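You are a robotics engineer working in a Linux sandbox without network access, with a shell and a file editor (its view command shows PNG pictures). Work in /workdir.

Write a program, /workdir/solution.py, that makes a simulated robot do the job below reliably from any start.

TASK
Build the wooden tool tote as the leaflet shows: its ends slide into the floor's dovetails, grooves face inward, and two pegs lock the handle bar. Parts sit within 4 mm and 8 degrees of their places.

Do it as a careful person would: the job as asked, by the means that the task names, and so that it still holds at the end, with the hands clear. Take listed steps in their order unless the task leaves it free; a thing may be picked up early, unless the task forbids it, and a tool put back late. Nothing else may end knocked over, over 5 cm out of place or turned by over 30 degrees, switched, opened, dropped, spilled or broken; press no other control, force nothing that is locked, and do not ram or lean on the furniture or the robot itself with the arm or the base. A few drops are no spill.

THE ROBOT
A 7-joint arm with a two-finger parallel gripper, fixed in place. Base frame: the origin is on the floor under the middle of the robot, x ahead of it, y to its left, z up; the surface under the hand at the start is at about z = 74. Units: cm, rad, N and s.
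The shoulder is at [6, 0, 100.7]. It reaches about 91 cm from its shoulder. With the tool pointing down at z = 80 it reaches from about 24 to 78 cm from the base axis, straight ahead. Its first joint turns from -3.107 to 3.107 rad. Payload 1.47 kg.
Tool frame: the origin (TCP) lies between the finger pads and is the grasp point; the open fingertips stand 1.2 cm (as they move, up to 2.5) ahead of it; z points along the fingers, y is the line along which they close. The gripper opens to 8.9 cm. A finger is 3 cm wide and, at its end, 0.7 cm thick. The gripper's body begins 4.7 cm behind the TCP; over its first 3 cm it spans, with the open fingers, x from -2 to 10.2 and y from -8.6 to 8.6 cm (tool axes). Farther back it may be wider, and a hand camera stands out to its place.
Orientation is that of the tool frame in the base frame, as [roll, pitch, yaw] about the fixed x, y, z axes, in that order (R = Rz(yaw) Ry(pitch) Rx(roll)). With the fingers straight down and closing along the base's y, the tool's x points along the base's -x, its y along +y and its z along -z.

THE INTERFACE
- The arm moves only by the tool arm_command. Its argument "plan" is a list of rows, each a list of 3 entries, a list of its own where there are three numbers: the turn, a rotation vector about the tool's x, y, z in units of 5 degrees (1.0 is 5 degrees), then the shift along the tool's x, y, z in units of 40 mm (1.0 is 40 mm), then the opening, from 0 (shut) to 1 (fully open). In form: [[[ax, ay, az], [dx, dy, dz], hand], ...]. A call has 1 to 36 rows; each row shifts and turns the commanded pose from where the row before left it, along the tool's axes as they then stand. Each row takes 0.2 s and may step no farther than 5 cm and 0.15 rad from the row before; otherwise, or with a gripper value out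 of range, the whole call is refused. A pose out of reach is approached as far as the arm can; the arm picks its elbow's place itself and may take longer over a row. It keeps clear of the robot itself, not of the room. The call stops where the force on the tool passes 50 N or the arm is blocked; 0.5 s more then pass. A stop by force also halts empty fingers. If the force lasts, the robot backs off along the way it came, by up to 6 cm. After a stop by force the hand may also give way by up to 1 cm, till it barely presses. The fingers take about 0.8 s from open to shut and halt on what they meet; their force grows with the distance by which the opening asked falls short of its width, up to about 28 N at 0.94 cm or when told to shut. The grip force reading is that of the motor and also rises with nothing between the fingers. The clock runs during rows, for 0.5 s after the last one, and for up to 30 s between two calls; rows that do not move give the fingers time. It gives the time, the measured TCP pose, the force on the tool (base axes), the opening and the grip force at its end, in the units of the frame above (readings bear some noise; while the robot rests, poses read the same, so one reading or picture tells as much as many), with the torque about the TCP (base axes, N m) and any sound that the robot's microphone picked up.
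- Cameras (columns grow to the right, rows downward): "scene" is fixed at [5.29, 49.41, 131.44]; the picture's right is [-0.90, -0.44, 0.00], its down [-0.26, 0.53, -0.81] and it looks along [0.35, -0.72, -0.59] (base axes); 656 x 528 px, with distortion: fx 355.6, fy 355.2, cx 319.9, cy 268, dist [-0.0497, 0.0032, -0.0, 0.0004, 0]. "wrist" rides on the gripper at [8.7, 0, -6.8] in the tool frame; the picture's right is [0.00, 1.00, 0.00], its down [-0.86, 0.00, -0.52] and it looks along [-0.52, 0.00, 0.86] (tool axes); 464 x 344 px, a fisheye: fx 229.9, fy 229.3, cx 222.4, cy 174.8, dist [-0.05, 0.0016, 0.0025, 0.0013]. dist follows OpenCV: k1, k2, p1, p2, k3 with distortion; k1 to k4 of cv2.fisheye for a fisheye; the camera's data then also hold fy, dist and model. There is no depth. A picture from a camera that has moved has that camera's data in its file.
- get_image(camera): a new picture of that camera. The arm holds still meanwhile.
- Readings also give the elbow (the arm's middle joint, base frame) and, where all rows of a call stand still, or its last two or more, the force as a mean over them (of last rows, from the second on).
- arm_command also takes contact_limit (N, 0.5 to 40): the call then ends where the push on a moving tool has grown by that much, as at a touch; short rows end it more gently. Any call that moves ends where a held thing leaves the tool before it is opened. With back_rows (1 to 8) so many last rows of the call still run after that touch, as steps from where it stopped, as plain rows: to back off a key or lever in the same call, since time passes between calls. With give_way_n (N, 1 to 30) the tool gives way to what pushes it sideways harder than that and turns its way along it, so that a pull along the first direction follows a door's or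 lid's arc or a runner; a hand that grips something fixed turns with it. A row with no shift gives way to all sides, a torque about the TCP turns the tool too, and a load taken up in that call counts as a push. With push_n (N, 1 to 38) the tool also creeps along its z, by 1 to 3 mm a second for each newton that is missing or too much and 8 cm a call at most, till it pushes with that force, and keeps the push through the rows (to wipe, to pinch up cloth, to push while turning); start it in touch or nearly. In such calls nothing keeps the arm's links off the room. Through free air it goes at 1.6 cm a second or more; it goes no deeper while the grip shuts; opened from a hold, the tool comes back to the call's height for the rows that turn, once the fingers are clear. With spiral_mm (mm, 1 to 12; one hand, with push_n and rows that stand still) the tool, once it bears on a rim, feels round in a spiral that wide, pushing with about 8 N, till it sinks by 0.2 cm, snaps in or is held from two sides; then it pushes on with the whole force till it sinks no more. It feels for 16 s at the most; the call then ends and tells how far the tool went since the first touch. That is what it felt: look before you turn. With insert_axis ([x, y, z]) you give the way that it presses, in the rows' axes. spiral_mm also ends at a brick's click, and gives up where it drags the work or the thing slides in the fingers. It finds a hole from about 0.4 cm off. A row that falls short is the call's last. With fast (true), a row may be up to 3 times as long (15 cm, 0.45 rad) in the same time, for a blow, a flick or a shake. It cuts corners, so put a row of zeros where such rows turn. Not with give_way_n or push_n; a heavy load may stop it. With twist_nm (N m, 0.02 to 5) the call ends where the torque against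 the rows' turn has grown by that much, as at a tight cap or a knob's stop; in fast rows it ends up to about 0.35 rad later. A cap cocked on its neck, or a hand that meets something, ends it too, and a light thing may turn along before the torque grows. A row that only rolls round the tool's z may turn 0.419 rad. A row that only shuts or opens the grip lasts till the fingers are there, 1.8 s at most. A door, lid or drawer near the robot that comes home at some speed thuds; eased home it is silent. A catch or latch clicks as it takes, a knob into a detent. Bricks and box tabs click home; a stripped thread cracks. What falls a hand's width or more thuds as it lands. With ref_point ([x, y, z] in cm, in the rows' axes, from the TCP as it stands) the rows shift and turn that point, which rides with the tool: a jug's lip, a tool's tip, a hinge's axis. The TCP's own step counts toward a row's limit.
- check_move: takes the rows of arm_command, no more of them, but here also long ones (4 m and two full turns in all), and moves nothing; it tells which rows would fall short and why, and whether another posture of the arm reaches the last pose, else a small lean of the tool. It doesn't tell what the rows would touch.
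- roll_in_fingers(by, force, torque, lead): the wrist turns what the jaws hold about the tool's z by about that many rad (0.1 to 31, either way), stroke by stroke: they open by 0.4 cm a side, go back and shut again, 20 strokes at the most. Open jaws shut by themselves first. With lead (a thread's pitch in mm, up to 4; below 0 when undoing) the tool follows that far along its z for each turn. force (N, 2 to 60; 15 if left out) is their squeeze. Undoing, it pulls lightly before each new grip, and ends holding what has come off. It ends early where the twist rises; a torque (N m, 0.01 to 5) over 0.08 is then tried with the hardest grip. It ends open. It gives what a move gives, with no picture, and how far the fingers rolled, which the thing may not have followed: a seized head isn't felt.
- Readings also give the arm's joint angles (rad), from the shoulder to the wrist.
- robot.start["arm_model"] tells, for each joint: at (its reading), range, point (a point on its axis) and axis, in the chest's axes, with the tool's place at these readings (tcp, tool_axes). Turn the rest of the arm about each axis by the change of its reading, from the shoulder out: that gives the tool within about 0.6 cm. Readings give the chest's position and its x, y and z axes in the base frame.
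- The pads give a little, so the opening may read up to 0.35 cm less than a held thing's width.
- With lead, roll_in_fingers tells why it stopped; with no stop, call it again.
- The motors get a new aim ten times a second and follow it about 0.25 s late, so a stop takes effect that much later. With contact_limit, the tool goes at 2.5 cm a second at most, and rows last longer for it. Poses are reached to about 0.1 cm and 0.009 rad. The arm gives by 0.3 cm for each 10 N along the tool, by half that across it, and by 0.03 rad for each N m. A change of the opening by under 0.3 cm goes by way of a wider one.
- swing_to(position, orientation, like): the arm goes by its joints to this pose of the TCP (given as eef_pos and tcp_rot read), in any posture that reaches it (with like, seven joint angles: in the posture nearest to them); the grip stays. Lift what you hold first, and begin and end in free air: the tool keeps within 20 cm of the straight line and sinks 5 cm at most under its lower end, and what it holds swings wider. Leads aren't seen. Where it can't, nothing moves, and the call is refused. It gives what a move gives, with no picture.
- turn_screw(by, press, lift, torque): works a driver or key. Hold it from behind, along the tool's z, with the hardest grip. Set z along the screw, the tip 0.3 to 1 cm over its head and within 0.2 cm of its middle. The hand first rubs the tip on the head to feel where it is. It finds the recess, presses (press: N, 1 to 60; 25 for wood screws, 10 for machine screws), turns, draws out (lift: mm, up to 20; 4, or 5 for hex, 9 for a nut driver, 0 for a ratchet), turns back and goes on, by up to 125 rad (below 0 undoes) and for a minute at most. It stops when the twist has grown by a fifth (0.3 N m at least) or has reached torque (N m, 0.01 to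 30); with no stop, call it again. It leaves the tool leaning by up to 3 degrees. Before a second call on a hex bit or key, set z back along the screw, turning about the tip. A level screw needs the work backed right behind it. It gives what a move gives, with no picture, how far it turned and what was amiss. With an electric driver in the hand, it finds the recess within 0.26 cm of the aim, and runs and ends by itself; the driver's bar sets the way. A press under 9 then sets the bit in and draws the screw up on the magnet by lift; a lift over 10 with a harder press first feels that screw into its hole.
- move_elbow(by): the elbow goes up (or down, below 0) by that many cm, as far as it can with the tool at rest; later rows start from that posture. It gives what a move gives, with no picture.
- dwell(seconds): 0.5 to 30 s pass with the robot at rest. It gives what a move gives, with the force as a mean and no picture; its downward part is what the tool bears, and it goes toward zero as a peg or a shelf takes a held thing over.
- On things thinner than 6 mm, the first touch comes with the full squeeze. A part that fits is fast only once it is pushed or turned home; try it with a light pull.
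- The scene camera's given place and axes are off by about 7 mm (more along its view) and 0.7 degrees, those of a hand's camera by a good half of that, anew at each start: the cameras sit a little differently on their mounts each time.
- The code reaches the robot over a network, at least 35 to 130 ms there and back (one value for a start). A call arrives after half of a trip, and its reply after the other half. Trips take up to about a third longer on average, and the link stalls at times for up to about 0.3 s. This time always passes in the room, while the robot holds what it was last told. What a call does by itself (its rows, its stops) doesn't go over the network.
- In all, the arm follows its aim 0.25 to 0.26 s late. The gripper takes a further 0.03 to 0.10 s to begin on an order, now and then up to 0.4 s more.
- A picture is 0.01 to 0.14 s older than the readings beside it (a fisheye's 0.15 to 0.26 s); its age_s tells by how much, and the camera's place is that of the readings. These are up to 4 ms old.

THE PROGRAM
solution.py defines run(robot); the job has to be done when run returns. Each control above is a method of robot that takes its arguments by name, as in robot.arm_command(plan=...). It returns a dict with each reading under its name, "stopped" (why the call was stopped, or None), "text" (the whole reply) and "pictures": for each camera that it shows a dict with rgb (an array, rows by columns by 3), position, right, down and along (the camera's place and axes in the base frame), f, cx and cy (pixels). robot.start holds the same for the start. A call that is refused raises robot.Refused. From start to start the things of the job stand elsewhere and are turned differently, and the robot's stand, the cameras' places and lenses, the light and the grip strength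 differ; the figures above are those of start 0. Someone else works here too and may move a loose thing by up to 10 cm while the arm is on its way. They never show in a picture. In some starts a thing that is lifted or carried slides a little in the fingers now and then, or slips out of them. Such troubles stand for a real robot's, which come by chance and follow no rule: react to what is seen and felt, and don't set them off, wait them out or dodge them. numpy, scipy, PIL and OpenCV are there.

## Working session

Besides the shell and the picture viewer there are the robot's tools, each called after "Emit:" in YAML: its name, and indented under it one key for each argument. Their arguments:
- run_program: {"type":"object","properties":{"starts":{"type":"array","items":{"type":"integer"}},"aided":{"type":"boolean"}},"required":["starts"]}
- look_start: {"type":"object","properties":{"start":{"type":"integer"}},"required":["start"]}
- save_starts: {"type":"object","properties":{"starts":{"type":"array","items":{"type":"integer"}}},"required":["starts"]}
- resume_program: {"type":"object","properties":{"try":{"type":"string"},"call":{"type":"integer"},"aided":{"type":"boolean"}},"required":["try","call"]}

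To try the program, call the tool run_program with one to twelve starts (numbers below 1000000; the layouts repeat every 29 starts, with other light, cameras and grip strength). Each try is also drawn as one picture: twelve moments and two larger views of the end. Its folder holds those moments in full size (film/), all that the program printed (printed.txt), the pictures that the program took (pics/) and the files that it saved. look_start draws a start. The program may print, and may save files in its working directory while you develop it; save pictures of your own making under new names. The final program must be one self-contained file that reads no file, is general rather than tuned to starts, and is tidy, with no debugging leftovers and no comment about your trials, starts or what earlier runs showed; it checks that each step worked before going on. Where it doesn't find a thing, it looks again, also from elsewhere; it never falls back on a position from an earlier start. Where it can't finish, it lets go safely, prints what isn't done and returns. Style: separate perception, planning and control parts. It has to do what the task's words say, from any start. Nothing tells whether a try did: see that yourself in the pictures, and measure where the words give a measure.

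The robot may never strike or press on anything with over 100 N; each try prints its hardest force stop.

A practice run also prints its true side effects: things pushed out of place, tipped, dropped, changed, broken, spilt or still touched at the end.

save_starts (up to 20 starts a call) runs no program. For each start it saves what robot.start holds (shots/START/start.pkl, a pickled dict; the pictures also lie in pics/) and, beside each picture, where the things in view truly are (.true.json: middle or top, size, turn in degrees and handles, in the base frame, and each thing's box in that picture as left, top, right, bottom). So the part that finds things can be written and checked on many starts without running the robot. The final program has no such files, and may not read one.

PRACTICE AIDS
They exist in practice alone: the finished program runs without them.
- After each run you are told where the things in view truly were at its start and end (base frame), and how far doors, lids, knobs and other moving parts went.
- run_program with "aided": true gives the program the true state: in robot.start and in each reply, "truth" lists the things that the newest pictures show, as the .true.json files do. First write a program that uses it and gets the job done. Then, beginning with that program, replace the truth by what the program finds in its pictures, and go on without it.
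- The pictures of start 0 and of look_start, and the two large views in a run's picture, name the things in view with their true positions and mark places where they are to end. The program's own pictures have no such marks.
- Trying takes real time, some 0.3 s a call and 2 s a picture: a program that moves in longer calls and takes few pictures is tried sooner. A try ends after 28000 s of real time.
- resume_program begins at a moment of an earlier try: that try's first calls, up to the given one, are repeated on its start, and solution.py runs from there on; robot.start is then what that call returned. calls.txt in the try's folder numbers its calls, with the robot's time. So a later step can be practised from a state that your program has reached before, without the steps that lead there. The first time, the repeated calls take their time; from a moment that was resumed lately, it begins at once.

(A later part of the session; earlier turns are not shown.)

```bash
cd /workdir; cat src/2_perception.py
```

```text
# ======================================================================================
# Perception
# ======================================================================================

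# How far a frame may be off, as three shifts and three turns in its own axes.
ANYHOW = (0.7, 0.7, 0.7, 0.1, 0.1, 0.1)
NUDGED = (0.3, 0.3, 0.03, 0.0005, 0.0005, 0.006)
SEATED = (0.15, 0.15, 0.02, 0.005, 0.01, 0.01)
TILTED = (0.1, 0.08, 0.02, 0.003, 0.05, 0.003)
IN_STOPS = (0.04, 0.04, 0.004, 0.0005, 0.0005, 0.002)
IN_PLAY = (0.06, 0.06, 0.02, 0.003, 0.003, 0.002)
HELD_FAST = (0.03, 0.03, 0.02, 0.002, 0.002, 0.002)
STEADY = (0.05, 0.05, 0.05, 0.001, 0.001, 0.001)
SLID = (0.2, 0.03, 0.6, 0.002, 0.06, 0.002)

# From where to look for a part that has slid between the pads.
SLIDES = [shift(z=z) @ turn("y", angle) for z in (0, 0.5, 1, 1.5) for angle in (-12, -8, -4, 0, 4, 8, 12)]

LINE_WORTH = 3.0       # the points along one straight edge err together, so they count as this many at most


# The share of a body's edges that pictures confirm, and the amount confirmed less twice the amount denied.
Support = collections.namedtuple("Support", "share balance")


def resting(T):
    """How far a loose part at this pose on the board may be off. One that lies level only shifts and swivels."""
    upright = np.abs(T[2, :3]) > 0.9999
    if not upright.any():
        return 0.3, 0.3, 0.3, 0.02, 0.02, 0.02
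    return (*np.where(upright, 0.004, 0.3), *np.where(upright, 0.02, 0.001))


def lengthwise(shape):
    """Offsets along a long part, most of whose edges match wherever it is taken to be along them."""
    return [shift(x) for x in np.linspace(-10.5, 10.5, 31) if shape.size[0] > 20]


def settled(T, shape):
    """The pose made level and set on the nearest level surface, if it nearly is so."""
    axis = T[:3, np.argmax(np.abs(T[2, :3]))]
    if abs(axis[2]) < 0.985:
        return T
    middle = shift(*apply(T, shape.middle))
    T = middle @ from_vector(np.r_[0, 0, 0, np.cross(axis, (0, 0, np.sign(axis[2])))]) @ inverse(middle) @ T
    rise = min(np.array(LEVELS) - apply(T, shape.corners)[:, 2].min(), key=abs)
    return shift(z=rise) @ T if abs(rise) < 0.3 else T


class Frame:
    """A pose given in a parent frame, and the shape that stands there, if any."""

    def __init__(self, T, parent=None, shape=None, name=""):
        self.T, self.parent, self.shape, self.name = T, parent, shape, name

    def chain(self):
        return (self.parent.chain() if self.parent else []) + [self]

    def world(self):
        return self.parent.world() @ self.T if self.parent else self.T

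    def attach(self, parent):
        self.T, self.parent = inverse(parent.world()) @ self.world(), parent


class Camera(Frame):
    """A camera's frame, and by how many pixels its bright patches spread into dark ones."""
    spread = 0.0


def camera_pose(picture):
    U, _, V = np.linalg.svd(np.array([picture["right"], picture["down"], picture["along"]]).T)
    return pose(picture["position"], U @ V)


class View:
    """One picture, with the frame of its camera and the hand as it then stood."""

    def __init__(self, picture, camera, tool, opening):
        self.camera, self.tool = camera, tool
        self.focal = np.array([picture["f"], picture["fy"]])
        self.centre = np.array([picture["cx"], picture["cy"]])
        self.dist = np.array(picture["dist"], float)
        self.fisheye = picture["model"] == "fisheye"
        self.hand = hand_shape(round(opening, 1), with_camera=not self.fisheye)
        self.rgb = picture["rgb"].astype(np.float32)
        self.tone = 16 * np.sqrt(self.rgb + 4)
        self.size = np.array(self.rgb.shape[1::-1])
        self.woodness = self._woodness()

    def _woodness(self):
        """From 0 for grey, blue or green to 1 for the colours of wood."""
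        red, green, blue = cv2.split(np.log(cv2.GaussianBlur(self.rgb, (0, 0), 0.8) + 6))
        warm, rosy = red - blue, red - green
        grey = (np.abs(warm) < 0.3) & (green > 3.6) & (green < 5.4)
        warm, rosy = warm - np.median(warm[grey]), rosy - np.median(rosy[grey])
        return np.clip((warm - 0.12) / 0.15, 0, 1) * np.clip(rosy / 0.06, 0, 1)

    def pixels(self, q):
        """Projects points given in the camera's frame."""
        k, r = self.dist, np.hypot(q[..., 0], q[..., 1]) + 1e-9
        if self.fisheye:
            t = np.minimum(np.arctan2(r, q[..., 2]), 1.5)
            bent = t * np.polyval([k[3], k[2], k[1], k[0], 1], t * t)
            return q[..., :2] * (bent / r)[..., None] * self.focal + self.centre
        z = np.maximum(q[..., 2], 0.5 * r)
        x, y = q[..., 0] / z, q[..., 1] / z
        r2 = x * x + y * y
        gain = np.polyval([k[4], k[1], k[0], 1], r2)
        return np.stack([x * gain + 2 * k[2] * x * y + k[3] * (r2 + 2 * x * x),
                         y * gain + 2 * k[3] * x * y + k[2] * (r2 + 2 * y * y)], -1) * self.focal + self.centre

    def project(self, points):
        return self.pixels(apply(inverse(self.camera.world()), points))

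    def covers(self, uv):
        inside = np.all((uv > 4) & (uv < self.size - 5), axis=-1)
        return inside & (np.linalg.norm(uv - self.centre, axis=-1) < 0.95 * self.focal[0]) if self.fisheye else inside

    def sample(self, image, uv):
        """The image at pixel positions, given as an array of rows, columns and 2."""
        return cv2.remap(image, uv.astype(np.float32), None, cv2.INTER_CUBIC, borderMode=cv2.BORDER_REPLICATE)

    def nearest(self, image, uv):
        at = np.clip(np.rint(uv).astype(int), 0, self.size - 1)
        return image[at[..., 1], at[..., 0]]


class Edges:
    """The edge points of one body that a view should show, and where it does show them."""

    def __init__(self, view, body, index):
        self.view, self.body = view, body
        self.points, self.lines = body.shape.points[index], body.shape.lines[index]
        T = body.world()
        self.uv = view.project(apply(T, self.points))
        step = view.project(apply(T, self.points + body.shape.steps[index])) - self.uv
        self.along = unit(step)
        self.normal = self.along[:, ::-1] * (1, -1)
        self.weight = np.minimum(np.linalg.norm(step, axis=1) / 5, 1)
        self.seen = self.uv
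        self.found = np.zeros(len(index), bool)

    def search(self, reach):
        """Finds the strongest step in colour across each edge, within so many pixels."""
        s = np.arange(-reach - 1, reach + 1.01, 0.5)
        line = self.uv[:, None] + s[:, None] * self.normal[:, None]
        profile = sum(self.view.sample(self.view.tone, line + o * self.along[:, None]) for o in (-1.3, 0, 1.3)) / 3
        change = profile[:, 2:] - profile[:, :-2]
        grey = change.mean(2, keepdims=True)
        g = np.linalg.norm(grey + 2 * (change - grey), axis=2)
        peaks = g[:, 1:-1] * (g[:, 1:-1] >= np.maximum(g[:, 2:], g[:, :-2]))
        i = (np.sqrt(peaks) * np.exp(-0.5 * (s[2:-2] / reach) ** 2)).argmax(1)
        rows = np.arange(len(g))
        a, b, c = g[rows, i], g[rows, i + 1], g[rows, i + 2]
        offset = s[i + 2] + np.clip(0.25 * (a - c) / np.minimum(a - 2 * b + c, -1e-6), -0.5, 0.5)
        light = (profile ** 2).mean(2)
        after, before = light[rows, np.minimum(i + 6, len(s) - 1)], light[rows, np.maximum(i - 2, 0)]
        self.contrast = (after - before) / (after + before)
        self.seen = self.uv + (offset + self.view.camera.spread * self.contrast)[:, None] * self.normal
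        self.found = peaks[rows, i] > 5
        self.strength = np.minimum(peaks[rows, i] / 15, 1)

    def misses(self):
        return ((self.view.project(apply(self.body.world(), self.points)) - self.seen) * self.normal).sum(1)

    def slopes(self, frame):
        """How the misses change with a small motion of the frame, in its own axes."""
        sign = (frame in self.body.chain()) - (frame in self.view.camera.chain())
        if not sign:
            return None
        F = frame.world()
        p = apply(self.body.world(), self.points)
        ahead = self.view.project(p[None] + 1e-3 * F[:3, :3].T[:, None]) - self.view.project(p)
        g = 1e3 * (ahead * self.normal).sum(2).T
        return sign * np.c_[g, np.cross(apply(inverse(F), p), g)]


class World:
    """What is known of the board, the parts and the cameras, and the means to match it with pictures."""

    def __init__(self):
        self.kit = Frame(shift(z=TABLE_Z + BOARD_THICKNESS))
        self.tool = Frame(pose())
        self.grip = Frame(pose(), self.tool, name="grip")
        self.wrist_camera = Camera(CAMERA_MOUNT, self.tool)
        self.scene_camera = None
        self.board = Frame(pose(), self.kit, BOARD, "board")
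        self.fittings = Frame(pose(), self.kit, FITTINGS, "fittings")
        self.floor = Frame(pose(), self.kit, FLOOR, "floor")
        self.parts = {name: Frame(T, self.kit, shape, name) for name, (shape, T) in RACKS.items()}
        self.missing = set()

    def bodies(self):
        return [b for b in (self.board, self.fittings, self.floor, *self.parts.values()) if b not in self.missing]

    def place_of(self, frame):
        """A frame's pose on the board."""
        return inverse(self.kit.T) @ frame.world()

    def room(self, without, leeway=0.0):
        """The free space that is left by all known bodies but one and by the leaflet, set back by the leeway."""
        solids = [(body.shape, self.place_of(body)) for body in self.bodies() if body is not without]
        return Room(-BOARD_THICKNESS, solids + [(LEAFLET_SPACE, shift(y=leeway))])

    def view(self, picture, tool, opening):
        if picture["model"] != "fisheye":
            self.scene_camera = self.scene_camera or Camera(camera_pose(picture))
            return View(picture, self.scene_camera, tool, opening)
        finer_axes = camera_pose(picture)[:3, :3] @ CAMERA_MOUNT[:3, :3].T
        return View(picture, self.wrist_camera, pose(tool[:3, 3], finer_axes), opening)

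    def in_sight(self, view, points, blockers):
        """Which points, given in the base frame, the view shows."""
        self.tool.T = view.tool
        eye = view.camera.world()[:3, 3]
        index = np.flatnonzero(view.covers(view.project(points)))
        for solid, T, grow in [(view.hand, view.tool, 0.12)] + [(b.shape, b.world(), -0.015) for b in blockers]:
            back = inverse(T)
            index = index[~solid.hides(apply(back, points[index]), apply(back, eye), grow)]
        return index

    def edges(self, view, bodies, reach):
        """Looks for the bodies' edges near where they should be."""
        self.tool.T = view.tool
        result = []
        for body in bodies:
            index = self.in_sight(view, apply(body.world(), body.shape.points), self.bodies())
            if len(index):
                result.append(Edges(view, body, index))
                result[-1].search(reach)
        if result and reach <= 3:
            self._mute_crowded(result)
        return result

    @staticmethod
    def _mute_crowded(edges):
        """Edges that run side by side within a few pixels blur into one."""
        uv, normal = np.vstack([e.uv for e in edges]), np.vstack([e.normal for e in edges])
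        i, j = cKDTree(uv).query_pairs(4.0, output_type="ndarray").T
        apart = np.abs(((uv[i] - uv[j]) * normal[i]).sum(1))
        close = (apart > 0.4) & (apart < 2.5) & (np.abs((normal[i] * normal[j]).sum(1)) > 0.9)
        scale = np.ones(len(uv))
        scale[np.r_[i[close], j[close]]] = 0.1
        for e, part in zip(edges, np.split(scale, np.cumsum([len(e.uv) for e in edges])[:-1])):
            e.weight = e.weight * part

    def fit(self, views, free, bodies=None, reaches=(6, 3, 2), expected=None):
        """Moves the free frames till the bodies' edges lie on those in the views.

        free gives each frame's uncertainty about its expected pose: three shifts and three turns in
        its own axes. Returns the support that the views give to each body.
        """
        frames = list(free)
        prior = [(expected or {}).get(f, f.T) for f in frames]
        stiffness = 1 / np.concatenate([free[f] for f in frames]) ** 2
        for reach in reaches:
            matches = [e for view in views for e in self.edges(view, bodies or self.bodies(), reach)]
            rows = [self._equations(e, frames) for e in matches]
            if not rows:
                break
            J, miss, weight = (np.concatenate(column) for column in zip(*rows))
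            away = np.concatenate([to_vector(inverse(T) @ f.T) for T, f in zip(prior, frames)])
            step = np.zeros(len(away))
            for softness in np.geomspace(reach / 2, reach / 5, 8):
                w = weight / (1 + ((miss + J @ step) / softness) ** 2) / 0.6 ** 2
                step = -np.linalg.solve((J.T * w) @ J + np.diag(stiffness), (J.T * w) @ miss + stiffness * away)
            for f, change in zip(frames, step.reshape(-1, 6)):
                f.T = f.T @ from_vector(change)
        return self._support(matches)

    def refit(self, views, frame, part, uncertainty, offsets, gain=0.0):
        """Matches a part's edges anew from several offsets of a frame, in case they have caught on the wrong ones.

        The best match is kept if it raises the share of confirmed edges by the gain. Returns the part's support.
        """
        start = frame.T
        old = self._support([e for view in views for e in self.edges(view, [part], 2)])[part]
        matches = []
        for offset in offsets:
            frame.T = start @ offset
            matches.append((self.fit(views, {frame: uncertainty}, [part], (8, 4, 2, 2))[part], frame.T))
        new, T = max(matches, key=lambda match: match[0].balance - 3 * gap(start, match[1]), default=(old, start))
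        support, frame.T = (new, T) if new.balance > old.balance + 6 and new.share > old.share + gain else (old, start)
        return support

    def _equations(self, edges, frames):
        self.tool.T = edges.view.tool
        slopes = [edges.slopes(f) for f in frames]
        J = np.hstack([np.zeros((len(edges.uv), 6)) if s is None else s for s in slopes])
        weight = edges.weight * edges.found * edges.strength
        shared_error = np.bincount(edges.lines, weight)[edges.lines] / LINE_WORTH
        return J, edges.misses(), weight / (1 + shared_error)

    def _support(self, matches):
        totals = {}
        for e in matches:
            self.tool.T = e.view.tool
            good = e.found & (np.abs(e.misses()) < 1.0)
            totals[e.body] = totals.get(e.body, 0) + np.array([e.weight @ good, e.weight.sum()])
        support = {body: Support(good / (total + 2), good - 2 * (total - good)) for body, (good, total) in totals.items()}
        return collections.defaultdict(lambda: Support(0.0, 0.0), support)

    def learn_spread(self, views):
        """Measures how far the camera of these views puts edges to their dark side."""
        matches = [e for view in views for e in self.edges(view, self.bodies(), 2)]
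        shifted = total = 0.0
        for e in matches:
            self.tool.T = e.view.tool
            miss = e.misses()
            weight = e.weight * e.found * (np.abs(miss) < 1.2) * e.contrast
            shifted, total = shifted + weight @ miss, total + weight @ e.contrast
        views[0].camera.spread += shifted / (total + 5)

    def guess_kit(self, views):
        """The board's pose that best explains where the views show wood, and how well it does."""
        heights, z = np.arange(0.6, 14, 1.8), self.kit.T[2, 3]

        def lattice(reach):
            axis = np.arange(-reach, reach + 1.0)
            return np.stack(np.meshgrid(heights, axis, axis, indexing="ij")[::-1], -1)

        cells = lattice(42)
        wooden = [b for b in self.bodies() if b is not self.board and b.shape is not BAR]
        distance = np.min([b.shape.distance(apply(inverse(b.T), cells)) for b in wooden], axis=0)
        wood = distance < 0.3
        bare = (distance > 1.5) & (BOARD.distance(cells) < 1)
        pattern = (wood / wood.sum() - bare / bare.sum()).astype(np.float32)

        room, evidence = lattice(120) + (0, 0, z), 0
        for view in views:
            self.tool.T = view.tool
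            uv = view.project(room)
            evidence = evidence + (view.nearest(view.woodness, uv) - 0.3) * view.covers(uv) / len(views)
        evidence = evidence.astype(np.float32)

        def best_at(angle):
            M = cv2.getRotationMatrix2D((42, 42), -float(angle), 1)
            score = sum(cv2.matchTemplate(e, cv2.warpAffine(p, M, p.shape), cv2.TM_CCORR)
                        for e, p in zip(evidence, pattern))
            y, x = np.unravel_index(score.argmax(), score.shape)
            return score[y, x], x - 78.0, y - 78.0, angle

        rough = max(best_at(angle) for angle in range(0, 360, 5))[3]
        score, x, y, angle = max(best_at(angle) for angle in rough + np.arange(-4, 4.1, 0.5))
        return score, shift(x, y, z) @ turn("z", angle)


class Clues:
    """What a view shows that no known body explains, mapped onto the board's plane as seen from the camera."""
    CORNER, PIXEL, SIZE, BINS = np.array([-56.0, -34.0]), 0.2, np.array([560, 340]), 8

    def __init__(self, world, view):
        plane = np.moveaxis(np.indices(self.SIZE), 0, -1) * self.PIXEL + self.CORNER
        plane = np.dstack([plane, np.zeros(self.SIZE)])
        rays = apply(world.kit.T, plane.reshape(-1, 3))

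        def mask(index):
            return ndimage.binary_erosion(np.isin(np.arange(len(rays)), index).reshape(self.SIZE))

        in_view = mask(world.in_sight(view, rays, []))
        bare = mask(world.in_sight(view, rays, [body for body in world.bodies() if body is not world.board]))
        self.eye = world.place_of(view.camera)[:3, 3]
        uv = view.project(rays).reshape(*self.SIZE, 2)
        wood = 2 * view.nearest(view.woodness, uv) - 1
        self.wood = bare * np.where(BOARD.distance(plane) < 2, wood, np.minimum(wood, 0))

        tone = view.sample(view.tone, uv)
        du, dv = (cv2.Sobel(tone, cv2.CV_32F, *order) / 4 for order in ((0, 1), (1, 0)))
        strength = np.minimum(np.sqrt((du ** 2 + dv ** 2).sum(2)) / 40, 1)
        direction = np.arctan2(2 * (du * dv).sum(2), (du ** 2 - dv ** 2).sum(2)) / 2 + np.pi / 2
        known = np.zeros((self.BINS, *self.SIZE), bool)
        for body in world.bodies():
            index = world.in_sight(view, apply(body.world(), body.shape.points), world.bodies())
            T, points, steps = world.place_of(body), body.shape.points[index], body.shape.steps[index]
            known[self._edge_cells(apply(T, points), apply(T, points + steps))] = True
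        known = ndimage.maximum_filter(known, (3, 4, 4), mode="wrap")
        self.edges = np.array([strength * np.maximum(np.cos(2 * (direction - k * np.pi / self.BINS)), 0) ** 3
                               for k in range(self.BINS)]) * ~known
        self.edges = (ndimage.gaussian_filter(self.edges, (0, 0.8, 0.8)) - 0.15) * in_view * ~known

    def _spots(self, points):
        rays = points - self.eye
        return (self.eye[:2] + rays[..., :2] * self.eye[2] / np.maximum(-rays[..., 2:], 1) - self.CORNER) / self.PIXEL

    def _cells(self, spots):
        return tuple(np.moveaxis(np.clip((spots + 0.5).astype(int), 0, self.SIZE - 1), -1, 0))

    def _edge_cells(self, points, next_points):
        spots = self._spots(points)
        step = self._spots(next_points) - spots
        bins = np.rint(np.arctan2(step[..., 1], step[..., 0]) * self.BINS / np.pi).astype(int) % self.BINS
        return (bins, *self._cells(spots))

    def wood_at(self, points):
        """1 where the view shows new wood, -1 where it shows none, 0 where it cannot tell."""
        return self.wood[self._cells(self._spots(points))]

    def scores(self, T, shape, surface):
        """How much of the new wood and the new edges a shape would account for at each of the poses."""
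        eye = np.einsum("nji,nj->ni", T[:, :3, :3], self.eye - T[:, :3, 3])
        points, normals = surface
        area = np.maximum((unit(eye[:, None] - points) * normals).sum(-1), 0) / np.linalg.norm(normals, axis=1).sum()
        some = slice(None, None, max(1, len(shape.points) // 90))
        ends = shape.points[some], shape.points[some] + shape.steps[some]
        facing = np.einsum("npd,pfd->npf", eye[:, None] - ends[0], shape.faces[some]).max(-1) > 0
        edges = self.edges[self._edge_cells(apply(T, ends[0]), apply(T, ends[1]))]
        return (self.wood_at(apply(T, points)) * area).sum(1) + (edges * facing).mean(1)


class Search:
    """Finds a missing part however it lies, given views and some poses that it had lately."""

    def __init__(self, world, part, views, trail):
        self.world, self.part, self.views, self.trail = world, part, views, np.array(trail)
        self.room = world.room(part)
        self.random = np.random.default_rng(len(views))
        self.surface = part.shape.surface(100)
        self.hull = np.vstack([self.surface[0], part.shape.corners[::3]])
        self.clues = [Clues(world, view) for view in views if view.fisheye]

    def _scores(self, T):
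        afloat_or_sunk = np.maximum(np.abs(self.room.clearance(T, self.hull, order=0)) - 0.3, 0)
        return np.mean([c.scores(T, self.part.shape, self.surface) for c in self.clues], axis=0) - 0.04 * afloat_or_sunk

    def _guesses(self, count):
        """Resting poses at new wood or near the trail, turned as on the trail or with some face about level."""
        random, shape = self.random, self.part.shape
        cells = np.mgrid[-40:40:0.7, -19:17:0.7, 0.3:12:0.7].reshape(3, -1).T
        odds = np.maximum(sum(c.wood_at(cells) for c in self.clues) - 1, 1e-6) ** 2
        at_wood = cells[random.choice(len(cells), count, p=odds / odds.sum())]
        trail = self.trail[random.integers(len(self.trail), size=count)]
        near_trail = apply(trail, [shape.middle])[:, 0] + random.normal(size=(count, 3)) * random.choice((1, 4), (count, 1))
        level = (Rotation.from_rotvec(np.outer(random.uniform(0, 2 * np.pi, count), (0, 0, 1)))
                 * Rotation.create_group("O")[random.integers(24, size=count)])
        kept, from_wood = random.random((2, count, 1)) < np.array([0.3, 0.5])[:, None, None]
        rotations = Rotation.from_quat(np.where(kept, Rotation.from_matrix(trail[:, :3, :3]).as_quat(), level.as_quat()))
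        rotations = Rotation.from_rotvec(random.normal(size=(count, 3)) * random.choice((0.01, 0.1, 0.5), (count, 1))) * rotations
        anchors = np.where(from_wood, self.hull[random.integers(len(self.hull), size=count)], shape.middle)
        return self.room.lowered(poses(np.where(from_wood, at_wood, near_trail) - rotations.apply(anchors), rotations), self.hull)

    def _climb(self, T, tries=30):
        """Improves each pose by ever smaller random steps; returns them with the best first."""
        shape, count = self.part.shape, len(T) * tries
        for size in np.geomspace(1, 0.06, 22):
            steps = self.random.normal(size=(count, 6)) * size * (self.random.random((count, 6)) < 0.5)
            steps[::tries] = 0
            moves = poses(steps[:, :3], Rotation.from_rotvec(steps[:, 3:] * 2.5 / shape.size.max()))
            trials = np.repeat(T, tries, axis=0) @ shift(*shape.middle) @ moves @ shift(*-shape.middle)
            scores = self._scores(trials).reshape(len(T), tries)
            T = trials[np.arange(len(T)) * tries + scores.argmax(1)]
        return T[np.argsort(-scores.max(1))]

    def _candidates(self):
        shape, guesses = self.part.shape, self._guesses(40000)
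        scores = np.concatenate([self._scores(batch) for batch in np.split(guesses, 40)])
        flips = [pose()] + [shape.turned(axis, 180) for axis in "xyz"]
        found = []
        for T in self._climb(guesses[np.argsort(-scores)[:60]]):
            if len(found) < 20 and all(gap(T, other) > 1.5 for other in found):
                found += [T @ flip for flip in flips]
        return found + [T @ shape.turned("x", 90) for T in found[::4] if shape is BAR]

    def _tried(self, T, uncertainty):
        """Matches edges from a pose; returns whether the part then rests on something, its support and its pose."""
        part = self.part
        part.T = T
        support = self.world.fit(self.views, {part: uncertainty}, [part], (7, 4, 3, 2))[part]
        return abs(self.room.clearance(part.T, part.shape.skin)) < 0.35, support.balance, support.share, part.T

    def run(self, likely):
        """Tries the best candidates and the likely poses; keeps the best and tells whether it convinces."""
        world, part = self.world, self.part
        part.parent = world.kit
        world.missing.discard(part)
        part.T = max((self._tried(T, ANYHOW) for T in self._candidates() + likely), key=lambda result: result[:2])[-1]
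        world.refit(self.views, part, part, ANYHOW, lengthwise(part.shape))
        best = self._tried(part.T, ANYHOW)
        level = settled(best[-1], part.shape)
        level = self._tried(level, resting(level))
        rests, balance, share, part.T = level if level[0] and level[1] > best[1] - 4 else best
        if not (rests and share > 0.7 and balance > 8):
            world.missing.add(part)
        return part not in world.missing
```

```bash
cd /workdir; cat src/3_control.py src/4_planning.py
```

```text
# ======================================================================================
# Control
# ======================================================================================

class Slipped(Trouble):
    """The held part has left the fingers."""


class Arm:
    """Moves the tool along straight legs and keeps track of the pose that it was told to hold.

    A leg is a goal pose and the length of the steps towards it; a step takes 0.2 s.
    """

    def __init__(self, robot):
        self.robot = robot
        self._note(robot.start)
        self.aim = self.tool
        self.trail = collections.deque([self.aim], maxlen=10)
        self.hand = min(self.opening / FULL_OPENING, 1.0)
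        self.held_width = 0.0

    def _note(self, reply):
        self.reply = reply
        self.tool = pose(reply["eef_pos"], Rotation.from_euler("xyz", reply["tcp_rot"]).as_matrix())
        self.opening = reply["width"]
        self.settled = False

    def _check_grip(self):
        if self.opening < self.held_width - 0.45:
            self.held_width = 0.0
            raise Slipped("it slipped in the fingers")

    def _aims(self, legs):
        aims = [self.aim]
        for goal, step in legs:
            start = aims[-1]
            way = to_vector(inverse(start) @ goal)
            count = max(np.linalg.norm(way[:3]) / step, np.linalg.norm(way[3:]) / min(0.14, 0.045 * step), 1)
            aims += [between(start, goal, share) for share in np.linspace(0, 1, int(np.ceil(count)) + 1)[1:]]
        return aims

    def _rows(self, aims):
        steps = [to_vector(inverse(a) @ b) for a, b in zip(aims, aims[1:])]
        return [[(s[3:] / np.radians(5)).tolist(), (s[:3] / 4).tolist(), self.hand] for s in steps]

    def _send(self, aims, **options):
        self._note(self.robot.arm_command(plan=self._rows(aims), **options))
        arrived = not self.reply["stopped"] and gap(aims[-1], self.tool) < 1.5
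        self.aim, self.settled = aims[-1], arrived and gap(aims[-2], aims[-1]) < 0.1
        if "push_n" in options:
            self.aim = self.tool
        elif not arrived:
            passed = [between(a, b, share) for a, b in zip(aims, aims[1:]) for share in np.linspace(0, 1, 11)]
            self.aim = min(passed, key=lambda T: gap(T, self.tool))
            if gap(self.aim, self.tool) > 0.4:
                self.aim = self.tool
        self.trail.extend(aims[:np.argmin([gap(T, self.aim) for T in aims]) + 1])
        self._check_grip()
        return arrived

    def reaches(self, goals):
        """Whether the arm could go through the poses from where it is."""
        aims = [self.aim] + [T for T, after in zip(goals, goals[1:]) if gap(T, after) > 0.01] + goals[-1:]
        try:
            return "fall short" not in self.robot.check_move(plan=self._rows(aims))["text"]
        except self.robot.Refused:
            return False

    def attempt(self, *legs, **options):
        """Follows the legs; tells whether the tool got to their end."""
        aims = self._aims(legs)
        return all(self._send(aims[i:i + 37], **options) for i in range(0, len(aims) - 1, 36))

    def move(self, *legs, **options):
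        if not self.attempt(*legs, **options):
            raise Trouble(f"the arm was stopped ({self.reply['stopped'] or 'out of reach'})")

    def easing(self, goal, start=None, step=2.0):
        """Legs that reach the goal slowly, since the joints then come to rest nearest to their aims."""
        start = self.aim if start is None else start
        far = gap(start, goal)
        legs = [(between(goal, start, rest / far), s) for rest, s in ((1.2, step), (0.3, 0.3)) if far > 1.2 * rest]
        return legs + [(goal, 0.06)]

    def trim(self):
        """Takes up the offset between the aim and the tool, which is in free air, but for the joints' backlash."""
        self.aim = between(self.aim, self.tool, 1 - 0.1 / max(gap(self.aim, self.tool), 0.2))

    def feel_round(self, way, force, width):
        """Bears on a rim along a direction in the base frame and circles till the held part sinks."""
        self.attempt((self.aim, 1), push_n=force, spiral_mm=10 * width, insert_axis=(way @ self.aim[:3, :3]).tolist())

    def swing(self, goal, joints):
        """Goes to a pose in a posture like the given one, or else straight there."""
        angles = Rotation.from_matrix(goal[:3, :3]).as_euler("xyz")
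        try:
            self._note(self.robot.swing_to(position=goal[:3, 3].tolist(), orientation=angles.tolist(), like=joints))
            self.aim = goal if gap(goal, self.tool) < 0.5 else self.tool
        except self.robot.Refused:
            self.attempt((goal, 3))

    def prepare_opening(self, width):
        """The fingers go to this width during the next move."""
        self.hand, self.held_width = float(np.clip(width / FULL_OPENING, 0, 1)), 0.0

    def set_opening(self, width):
        self.prepare_opening(width)
        self.attempt((self.aim, 1))

    def grip(self, width):
        """Shuts the fingers; tells whether they hold something of about this width."""
        self.set_opening(0)
        self.held_width = self.opening if abs(self.opening - width) < 0.3 + 0.12 * width else 0.0
        return self.held_width > 0

    def picture(self, camera):
        if not self.settled:
            self._note(self.robot.dwell(seconds=0.5))
            self.settled = True
            self._check_grip()
        return self.robot.get_image(camera=camera)["pictures"][camera]


# ======================================================================================
# Planning
# ======================================================================================

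SHOULDER = np.array([6.0, 0.0, 100.7])
ARM_LENGTH = 64.9      # from the shoulder to the wrist, stretched out
WRIST_OFFSET = (24.7, 7.6)    # from the TCP to the wrist, along the tool and across it
CLEAR_Z = 19.5         # at this height over the board the empty hand clears the tote
DOWN = np.array([0.0, 0.0, -1.0])
FINGER_PLAY = 1.3      # how much wider than a part the fingers open

# Where the parts belong, in the floor's frame and in the leaflet's order.
SEATS = {
    "first end": shift(SLOT_X, 0, FLOOR_TOP - TAIL_HEIGHT),
    "second end": shift(-SLOT_X, 0, FLOOR_TOP - TAIL_HEIGHT) @ turn("z", 180),
    "first side": shift(0, GROOVE_Y, 0.3) @ turn("z", 180),
    "second side": shift(0, -GROOVE_Y, 0.3),
    "first divider": shift(5.5, 0, FLOOR_TOP),
    "second divider": shift(0, 0, FLOOR_TOP),
    "third divider": shift(-5.5, 0, FLOOR_TOP),
    "handle bar": shift(0, 0, 12.7),
    "first peg": shift(PEG_HOLE_X, 0, 13.7 - PEG_SHANK),
    "second peg": shift(-PEG_HOLE_X, 0, 13.7 - PEG_SHANK),
}
ENDS = ("first end", "second end")

# The ends slide easily in their dovetails, so they are looked over once more before the bar goes in.
STEPS = (*list(SEATS)[:7], *ENDS, *list(SEATS)[7:])

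# The parts that take each kind of part, and the height on it at which they first meet.
TAKERS = {SIDE: (ENDS, 7.2), DIVIDER: (("first side", "second side"), 5.6), BAR: (ENDS, 0.0),
          PEG: (("handle bar",), PEG_SHANK)}

# The half turns that leave a part the same.
SYMMETRIES = {END: "", SIDE: "", DIVIDER: "xyz", BAR: "xyz", PEG: "z"}

# How deep a part goes into its rack.
RACK_DEPTH = {END: 2.4, SIDE: 2.2, DIVIDER: 1.8, BAR: 0.0, PEG: 2.0}

# Where there is room to lay a part down: x, y and the level.
OPEN_SPOTS = [(0, 0, FLOOR_TOP), (-3, -11, 0), (-3, 11, 0), (26, 0, 0), (-27, 1, 0), (27, 11, 0)]

# How the parts can be pinched: the axis across the fingers, the width, the points between the pads,
# and whether that holds the part exactly enough to fit it.
PINCHES = {
    END: [(0, 1.2, [(0, 0, 10.3)], True), (0, 1.2, [(0, y, 3) for y in (-3.5, 3.5)], False),
          (1, 6.0, [(0, 0, 13.2)], False)],
    SIDE: [(1, 1.0, [(x, 0, z) for x in (-8, -2, 2, 8) for z in (1.8, 5.4)], True),
           (2, 7.2, [(x, 0, 3.6) for x in (-8, -2, 2, 8)], False)],
    DIVIDER: [(0, 0.8, [(0, y, z) for y in (-3.5, -2.5, 0, 2.5, 3.5) for z in (1.1, 4.57)], True),
              (2, 5.67, [(0, y, 2.83) for y in (-3.5, -2, 0, 2, 3.5)], False)],
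    BAR: [(axis, 2.0, [(x, 0, 0) for x in (-8, -6, -3, 3, 6, 8)], True) for axis in (1, 2)],
    PEG: [(0, 1.16, [(0, 0, 4.75)], True), (0, 1.16, [(0, 0, 3.6)], False), (1, 2.36, [(0, 0, 4.3)], False)],
}


def downward(x, y, z, facing=90, lean=0):
    """A tool pose that points down, with the camera towards the heading `facing` and the fingers leaning that way."""
    return shift(x, y, z) @ turn("z", facing) @ turn("x", 180) @ turn("y", lean)


SURVEY_POSES = [downward(0, 0, 25), downward(-20, 0, 21, 90, 20), downward(-10, -2, 19.5, 10),
                downward(4, 0, 9, 0), downward(4, 0, 9, 90, -15), downward(2, 0, 9, 180), downward(22, -2, 19.5)]
REVIEW_POSES = [downward(9, -5, 22, 135, 20), downward(-9, -5, 22, 45, 20), downward(0, -3, 25, 90, 10)]


def lookout(azimuth):
    """A pose in the base frame, high over the table, from which to look for the board."""
    return turn("z", azimuth) @ downward(42, 0, TABLE_Z + 38, 0, 20)


def search_poses(near):
    """Rounds of tool poses from which to look for a part: around a point, over the whole board, then obliquely."""
    x, y = np.clip(near[0], -26, 26), np.clip(near[1], -10, 6)
    return [[downward(x + 11, y - 2, 23, 160, 20), downward(x, y - 7, 23, 90, 20), downward(x - 11, y - 2, 23, 20, 20)],
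            [downward(u, -8, 27, 90, 25) for u in (-24, 0, 24)],
            [downward(x - 14, y - 8, 21, 45, 45), downward(x, y + 1, 21, 90, 0), downward(x + 14, y - 8, 21, 135, 45)]]


def ready_joints(goal):
    """A posture with the elbow up for a tool pose that points down."""
    azimuth = np.arctan2(*(goal[:2, 3] - SHOULDER[:2])[::-1])
    roll = (azimuth - np.radians(heading(goal)) + np.pi) % (2 * np.pi) - np.pi
    return [float(azimuth), -0.4, 0.0, 2.1, 0.0, 1.3, float(roll)]


def namings(shape):
    return [pose()] + [shape.turned(axis, 180) for axis in SYMMETRIES[shape]]


def seat_of(part, world):
    """Where the part belongs on the board, given how the parts that take it really stand."""
    seat = world.floor.T @ SEATS[part.name]
    if part.shape not in TAKERS:
        return seat
    names, height = TAKERS[part.shape]
    joints = []
    for name in names:
        there, joint = SEATS[name], apply(SEATS[part.name], (0, 0, height))
        if len(names) == 2:
            across = np.argmax(np.abs(there[:2, 3]))
            joint[across] = there[across, 3]
        joints.append((apply(world.floor.T, joint), apply(world.place_of(world.parts[name]) @ inverse(there), joint)))
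    planned, real = np.array(joints).transpose(1, 0, 2)
    span, offsets = planned[-1] - planned[0], real - planned
    yaw = np.cross(span, offsets[-1] - offsets[0])[2] / max(span @ span, 1)
    mean = offsets.mean(0) * {BAR: (0, 1, 0), PEG: (1, 1, 1)}.get(part.shape, (1, 1, 0))
    return shift(*mean) @ pose(seat[:3, 3], turn("z", np.degrees(yaw))[:3, :3] @ seat[:3, :3])


def misfit(part, seat, world):
    """The shift of the part's middle from a seat, and its turn in degrees."""
    T = min((world.place_of(part) @ naming for naming in namings(part.shape)), key=lambda T: gap(T, seat))
    return (apply(T, part.shape.middle) - apply(seat, part.shape.middle),
            np.degrees(np.linalg.norm(to_vector(inverse(seat) @ T)[3:])))


class Joint:
    """A straight way by which a part goes to a goal.

    The rims are the distances from the goal at which the part enters something. The gate is the point
    where it first does so, and the part comes to the way's mouth from `aside`.
    """

    def __init__(self, goal, way, rims, gate=None, aside=(0, 0, 0)):
        self.goal, self.way, self.rims = goal, np.array(way, float), rims
        self.depth = max(rims, default=0)
        self.mouth = self.short_by(self.depth + 0.8)
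        self.gate = self.mouth[:3, 3] if gate is None else gate
        self.start = shift(*aside) @ self.mouth

    def short_by(self, distance):
        return shift(*(-distance * self.way)) @ self.goal

    def left(self, T):
        return (self.goal[:3, 3] - T[:3, 3]) @ self.way

    def holds(self, T):
        """Whether a part at the pose has entered already."""
        on_way = self.short_by(self.left(T))
        off = apply(T @ inverse(on_way), self.gate) - self.gate
        turned = np.linalg.norm(to_vector(inverse(on_way) @ T)[3:])
        return -5 < self.left(T) < self.depth and turned < 0.5 and np.linalg.norm(np.cross(off, self.way)) < 0.6

    def left_for(self, shape, T):
        """How far a part at the pose has still to go, however its frame is named; None if it has not entered."""
        return next((self.left(T @ naming) for naming in namings(shape) if self.holds(T @ naming)), None)

    def poses_from(self, left):
        return np.array([self.short_by(distance) for distance in np.linspace(left, 0, 2 + int(abs(left) / 2))])


def joint_of(part, world, halfway=False):
    """The way into the part's seat. The bar needs a new grip `halfway`, where it balances in the first end."""
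    seat = seat_of(part, world)
    if part.shape is END:
        way = world.floor.T[:3, 1]
        return Joint(shift(z=0.08) @ seat, way, (9.9,), seat[:3, 3] - 5 * way, (0, 0, 1.4))
    if part.shape is BAR:
        line = shift(z=0.15) @ seat
        goal, rims = (line @ shift(SLOT_X), (15.9,)) if halfway else (line, (27.4, 4.4))
        return Joint(goal, -line[:3, 0], rims, apply(line, (SLOT_X, 0, 0)), (1, 0, 0))
    if part.shape is PEG:
        return Joint(shift(z=1.65) @ seat, DOWN, (1.65,), aside=(1.6 * np.sign(seat[0, 3]), 0, 0.7))
    joint = Joint(shift(z=0.1) @ seat, DOWN, (7.1, 4.35, 1.4) if part.shape is SIDE else (5.6,))
    place = world.place_of(part)
    if part.shape is SIDE and joint.holds(place) and joint.left(place) < joint.rims[1]:
        # Once in the grooves, a side takes the ends along; what counts then is that it clears the floor's edge.
        return Joint(world.floor.T @ SEATS[part.name] @ shift(0, -0.05, 0.1), DOWN, joint.rims)
    return joint


def press_pose(seat):
    """Where the shut fingertips touch a peg that is home, clear of the end beside it."""
    x, y, z = apply(seat, (0, 0, PEG.high[2] + 0.1 + fingertip_lead(0)))
    return downward(x + 0.3 * np.sign(x), y, z)


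def blocks(other, part, joint, world):
    """Whether another part lies in the way that a part takes into its joint."""
    way = np.r_[joint.poses_from(joint.left(joint.mouth)), [joint.start]]
    return other.shape.distance(apply(inverse(world.place_of(other)) @ way, part.shape.skin)).min() < 1.2


def rack_joints(shape, room, on_end=False):
    """The ways into the free racks for a shape; a plate can also stand on end in them."""
    stances = [pose()]
    if on_end:
        stances = [shape.turned("xyz"[np.argmin(shape.size)], angle) for angle in (90, -90) if shape in (SIDE, DIVIDER)]
    joints = []
    for (kind, rack), stance, half_turn in itertools.product(RACKS.values(), stances, (0, 180)):
        if kind is shape and room.clearance(rack, [shape.middle]) > 0.3:
            lowest = apply(stance, shape.corners)[:, 2].min() - shape.low[2]
            goal = shift(z=0.1 - lowest) @ rack @ turn("z", half_turn) @ stance
            if room.clearance(goal, shape.skin) > -0.15:
                joints.append(Joint(goal, DOWN, (RACK_DEPTH[shape],)))
    return joints


def lying_joints(shape, room):
    """The ways to lay a part flat: on top of an empty rack, where the fingers get well round it, or on the board."""
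    spots = [(*rack[:2, 3], RACK_DEPTH[kind], heading(rack) + 90 * (kind is not SIDE), 180)
             for kind, rack in RACKS.values() if kind in (END, SIDE, DIVIDER) and shape in (SIDE, DIVIDER)]
    spots += [(x, y, z, 0, 45) for x, y, z in OPEN_SPOTS]
    joints = []
    for (x, y, z, along, step), face in itertools.product(spots, (90, -90)):
        flat = turn("x", face) if shape is SIDE else turn("z", 90) @ turn("y", face)
        for yaw in range(0, 360, step):
            goal = shift(x, y, z + shape.size.min() / 2) @ turn("z", along + yaw) @ flat @ shift(*-shape.middle)
            if room.clearance(shift(z=0.6) @ goal, shape.skin) > 0.5:
                joints.append(Joint(goal, DOWN, ()))
    return joints


@functools.lru_cache(maxsize=None)
def grips_of(shape):
    """For each pinch, a stack of tool poses in the part's frame, the width and whether it is fit for the joints."""
    grips = []
    for axis, width, points, exact in PINCHES[shape]:
        closing, depth = [turn("z", -90), pose(), turn("x", 90)][axis], shift(z=1.2 - fingertip_lead(width))
        grips.append((np.array([shift(*point) @ closing @ turn("y", angle) @ turn("z", flip) @ depth
                                for point, angle, flip in itertools.product(points, range(0, 360, 15), (0, 180))]),
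                      width, exact))
    return grips


def tool_poses(c):
    """The poses for rows of position, facing and two tilts."""
    rotations = Rotation.from_rotvec(c[:, 3:4] * (0, 0, 1)) * Rotation.from_rotvec(np.c_[c[:, 4:], np.zeros(len(c))])
    return poses(c[:, :3], rotations * Rotation.from_rotvec((np.pi, 0, 0)))


def leg_poses(a, b, cm, rad):
    """Poses from one set of tool coordinates to another, at most so far apart."""
    count = max(np.linalg.norm(b[:3] - a[:3]) / cm, np.linalg.norm(b[3:] - a[3:]) / rad, 1)
    return tool_poses(np.linspace(a, b, int(np.ceil(count)) + 1)[1:])


# A way to move a part: how its frame is renamed, the tool's pose in that frame, the width held,
# the shift from which the tool comes in, and the joint to which the part goes.
Move = collections.namedtuple("Move", "naming grip width run_up joint")


class Planner:
    """Chooses grips and ways for the hand that keep clear of all known things but the part to be moved."""
    MARGIN = 1.1

    def __init__(self, world, part=None, leeway=0.0):
        self.room, self.part = world.room(part, leeway), part
        self.place = part and world.place_of(part)
        self.shoulder = apply(inverse(world.kit.T), SHOULDER)

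    def in_reach(self, T):
        """For each of a stack of tool poses, whether the arm is long enough for it."""
        back = T[:, :3, 3] - WRIST_OFFSET[0] * T[:, :3, 2] - self.shoulder
        along = (back * T[:, :3, 2]).sum(1)
        across = np.linalg.norm(np.cross(back, T[:, :3, 2]), axis=1)
        return np.hypot(along, across - WRIST_OFFSET[1]) < ARM_LENGTH - 1

    def coordinates(self, T):
        """Position, facing and tilts of a tool pose. The facing is counted so that the wrist keeps off its stop."""
        R = Rotation.from_matrix(T[:3, :3] * (1, -1, -1))
        ahead = np.arctan2(*(T[:2, 3] - self.shoulder[:2])[::-1])
        facing = (2 * np.arctan2(*R.as_quat()[2:]) - ahead + np.pi) % (2 * np.pi) - np.pi + ahead
        return np.r_[T[:3, 3], facing, (Rotation.from_rotvec((0, 0, -facing)) * R).as_rotvec()[:2]]

    @staticmethod
    def _corners(path):
        """Poses along a path of tool coordinates; each corner comes twice, so that the arm does not cut it."""
        legs = [leg_poses(a, b, np.inf, 0.6) for a, b in zip(path, path[1:]) if np.abs(a - b).max() > 1e-6]
        return [T for leg in legs for T in (*leg, leg[-1])]

    def overpass(self, start, goal, opening):
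        """A way for the empty hand over everything."""
        a, b = self.coordinates(start), self.coordinates(goal)
        for z in np.arange(CLEAR_Z, 40, 2):
            high_a, high_b = (np.r_[c[:2], max(c[2], z), c[3:]] for c in (a, b))
            if self.room.clearance(leg_poses(high_a, high_b, 1.5, 0.1), hand_shape(opening).skin, 0).min() > 1.4:
                return self._corners([a, high_a, high_b, b])
        raise Trouble("there is no free way for the hand")

    def load(self, grip, width):
        """Points on the hand and on the held part, in the tool's frame."""
        return np.vstack([hand_shape(width).skin[::2], apply(inverse(grip), self.part.shape.skin)])

    def clear_above(self, T, load):
        """The tool pose raised till its load is clear of everything."""
        for rise in np.arange(0, 18, 0.25):
            if self.room.clearance(shift(z=rise) @ T, load, 0) > self.MARGIN:
                return shift(z=rise) @ T
        raise Trouble("there is no room above it")

    def route(self, start, goal, load):
        """A free way for the loaded hand that is short and low, as poses after the start."""
        a, b = self.coordinates(start), self.coordinates(self.clear_above(goal, load))
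        rises = (0, 1.5, 3, 5, 8, 11, 14, 18)
        stops = [tuple(a[:2]), tuple(b[:2]), *itertools.product(range(-32, 33, 8), (-11.5, -7, 0, 7, 11.5))]
        paths = np.array([[a, (*a[:2], za, *a[3:]), (a[0], y if square else a[1], za, *a[3:]), (x, y, za, *turned),
                           (x, y, zb, *turned), (*b[:2], zb, *b[3:]), b]
                          for za, zb, (x, y), turned, square in
                          itertools.product(a[2] + rises, b[2] + rises, stops, (a[3:], b[3:]), (False, True))])
        lengths = np.linalg.norm(np.diff(paths[..., :3], axis=1), axis=2)
        heights = (paths[:, 1:, 2] + paths[:, :-1, 2]) / 2 - min(a[2], b[2])
        costs = (lengths * (1 + 0.15 * heights) + 2 * (lengths > 0.01)).sum(1)

        @functools.lru_cache(maxsize=None)
        def free(p, q):
            leg = leg_poses(np.array(p), np.array(q), 0.9, 0.06)
            return self.in_reach(leg).all() and self.room.clearance(leg, load, 0).min() > self.MARGIN - 0.3

        for path in paths[np.argsort(costs)]:
            corners = [tuple(c) for c in path]
            if all(free(p, q) for p, q in zip(corners, corners[1:])):
                return self._corners(path)
        raise Trouble("there is no free way for it")

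    def hand_fits(self, T, width):
        """For each of a stack of tool poses, whether the hand has room there, both shut on a width and opened."""
        skin = np.vstack([hand_shape(opening).skin for opening in (width, min(width + FINGER_PLAY, FULL_OPENING))])
        fingers = skin[:, 2] > -2
        return (self.room.clearance(T, skin[fingers]) > 0.12) & (self.room.clearance(T, skin[~fingers]) > 0.4) & self.in_reach(T)

    def _strain(self, T):
        """How awkward a tool pose is for the arm."""
        c = self.coordinates(T)
        ahead = np.arctan2(*(T[:2, 3] - self.shoulder[:2])[::-1])
        inward = max(-unit(T[:2, 3] - self.shoulder[:2]) @ T[:2, 2], 0)
        return c[4:] @ c[4:] + 0.01 * (c[3] - ahead) ** 4 + 0.3 * inward ** 2

    def run_up(self, place, grip, width):
        """The shift that takes the opened hand off the part to where it can rise freely; or None."""
        shape, tool = self.part.shape, place @ grip
        hand, shifts = hand_shape(min(width + FINGER_PLAY, FULL_OPENING)).skin, []
        for way in (upward(tool), -tool[:3, 2]):
            tools = np.array([shift(*(back * way)) @ tool for back in range(16)])
            apart = shape.distance(apply(inverse(place) @ tools, hand)).min(1)
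            length = np.argmax(apart > 1.4)
            above = np.array([shift(z=rise) @ tools[length] for rise in (0, 2, 4, 7, 10)])
            if (length and apart[:length].min() > 0.15 and self.hand_fits(np.r_[tools[1:length], above], width).all()
                    and shape.distance(apply(inverse(place) @ above, hand)).min() > 1):
                shifts.append(length * way)
        return min(shifts, key=np.linalg.norm, default=None)

    def _drawn_back(self, tools, width):
        """Those of the tool poses for which the hand finds room within 2 cm, each drawn back as far as it needs."""
        ways = np.array([upward(T) for T in tools]).reshape(-1, 3)
        raised = poses(2 * ways, Rotation.identity()) @ tools
        fits = self.hand_fits(raised, width)
        tools, ways, raised = tools[fits], ways[fits], raised[fits]
        for step in (2, 1, 0.5, 0.25, 0.125, 0.06):
            lower = poses(-step * ways, Rotation.identity()) @ raised
            better = self.hand_fits(lower, width) & (lower[:, 2, 3] > tools[:, 2, 3] - 1e-6)
            raised[better] = lower[better]
        return raised

    def holds(self):
        """For each pinch, the grips that the hand can take on the part where it is, with enough of it on the pads."""
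        holds = []
        for grips, width, exact in grips_of(self.part.shape):
            tools = self.place @ grips
            grips = inverse(self.place) @ self._drawn_back(tools[tools[:, 2, 2] < 0.05], width)
            pad = np.mgrid[-1.45:1.5:0.1, 0:1, -2.95:0:0.1].reshape(3, -1).T + (0, 0, fingertip_lead(width))
            areas = (self.part.shape.distance(apply(grips, pad)) < 0).sum(1) * 0.01
            holds.append((grips[areas > 0.3], areas[areas > 0.3], width, exact))
        return holds

    def _options(self, joints, exact_only, entered):
        """Joints, namings and grips with which the hand has room at both ends of the way, each with a cost."""
        shape = self.part.shape
        for joint, naming, (grips, areas, width, exact) in itertools.product(joints, namings(shape), self.holds):
            place, grips = self.place @ naming, inverse(naming) @ grips
            if (exact_only and not exact) or (entered and not joint.holds(place)):
                continue
            index = np.flatnonzero((joint.goal @ grips)[:, 2, 2] < 0.05)
            for i in index[self.hand_fits(joint.goal @ grips[index], width)]:
                grip, tools = grips[i], (place @ grips[i], joint.goal @ grips[i])
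                lever = sum(np.linalg.norm((T[:3, :3] @ (apply(grip, (0, 0, 1.2)) - shape.middle))[:2])
                            for T in (place, joint.goal))
                cost = sum(map(self._strain, tools)) + (0.02 + 0.04 / areas[i] ** 2) * lever + 0.01 * gap(*tools)
                yield cost + 0.5 * (shape is BAR and not tip_in_view(grip)), joint, naming, grip, width

    def moves(self, joints, exact_only, entered=False):
        """The ways to take the part into one of the joints, the easiest first."""
        for _, joint, naming, grip, width in sorted(self._options(joints, exact_only, entered), key=lambda o: o[0]):
            place = self.place @ naming
            if self.hand_fits(joint.poses_from(joint.left(place if entered else joint.mouth)) @ grip, width).all():
                run_up = self.run_up(place, grip, width)
                if run_up is not None and self.run_up(joint.goal, grip, width) is not None:
                    yield Move(naming, grip, width, run_up, joint)

    def supposing(self, place):
        """A planner for the part at another place."""
        other = copy.copy(self)
        other.place = place
        vars(other).pop("holds", None)
        return other

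    def outline(self, move, start, entered):
        """The main tool poses of a move, to try whether the arm reaches them; empty if there is no free way."""
        tool = self.place @ move.naming @ move.grip
        try:
            way = self.overpass(start, shift(*move.run_up) @ tool, move.width) + [tool]
            if not entered:
                load = self.load(move.grip, move.width)
                way += self.route(self.clear_above(tool, load), move.joint.start @ move.grip, load)
        except Trouble:
            return []
        return way + [move.joint.goal @ move.grip]


def upward(tool):
    """The steepest direction in which the fingers can slide along the faces that they pinch."""
    return unit(-DOWN - tool[2, 1] * tool[:3, 1]) if abs(tool[2, 1]) < 0.9 else -tool[:3, 2]


def tip_in_view(grip):
    """Whether the wrist camera has the bar's leading tip before it, with this grip."""
    x, y, z = apply(inverse(grip @ CAMERA_MOUNT), (BAR.low[0] - 1.5, 0, 1))
    return np.hypot(x, y) < 0.85 * z and y < 0
```

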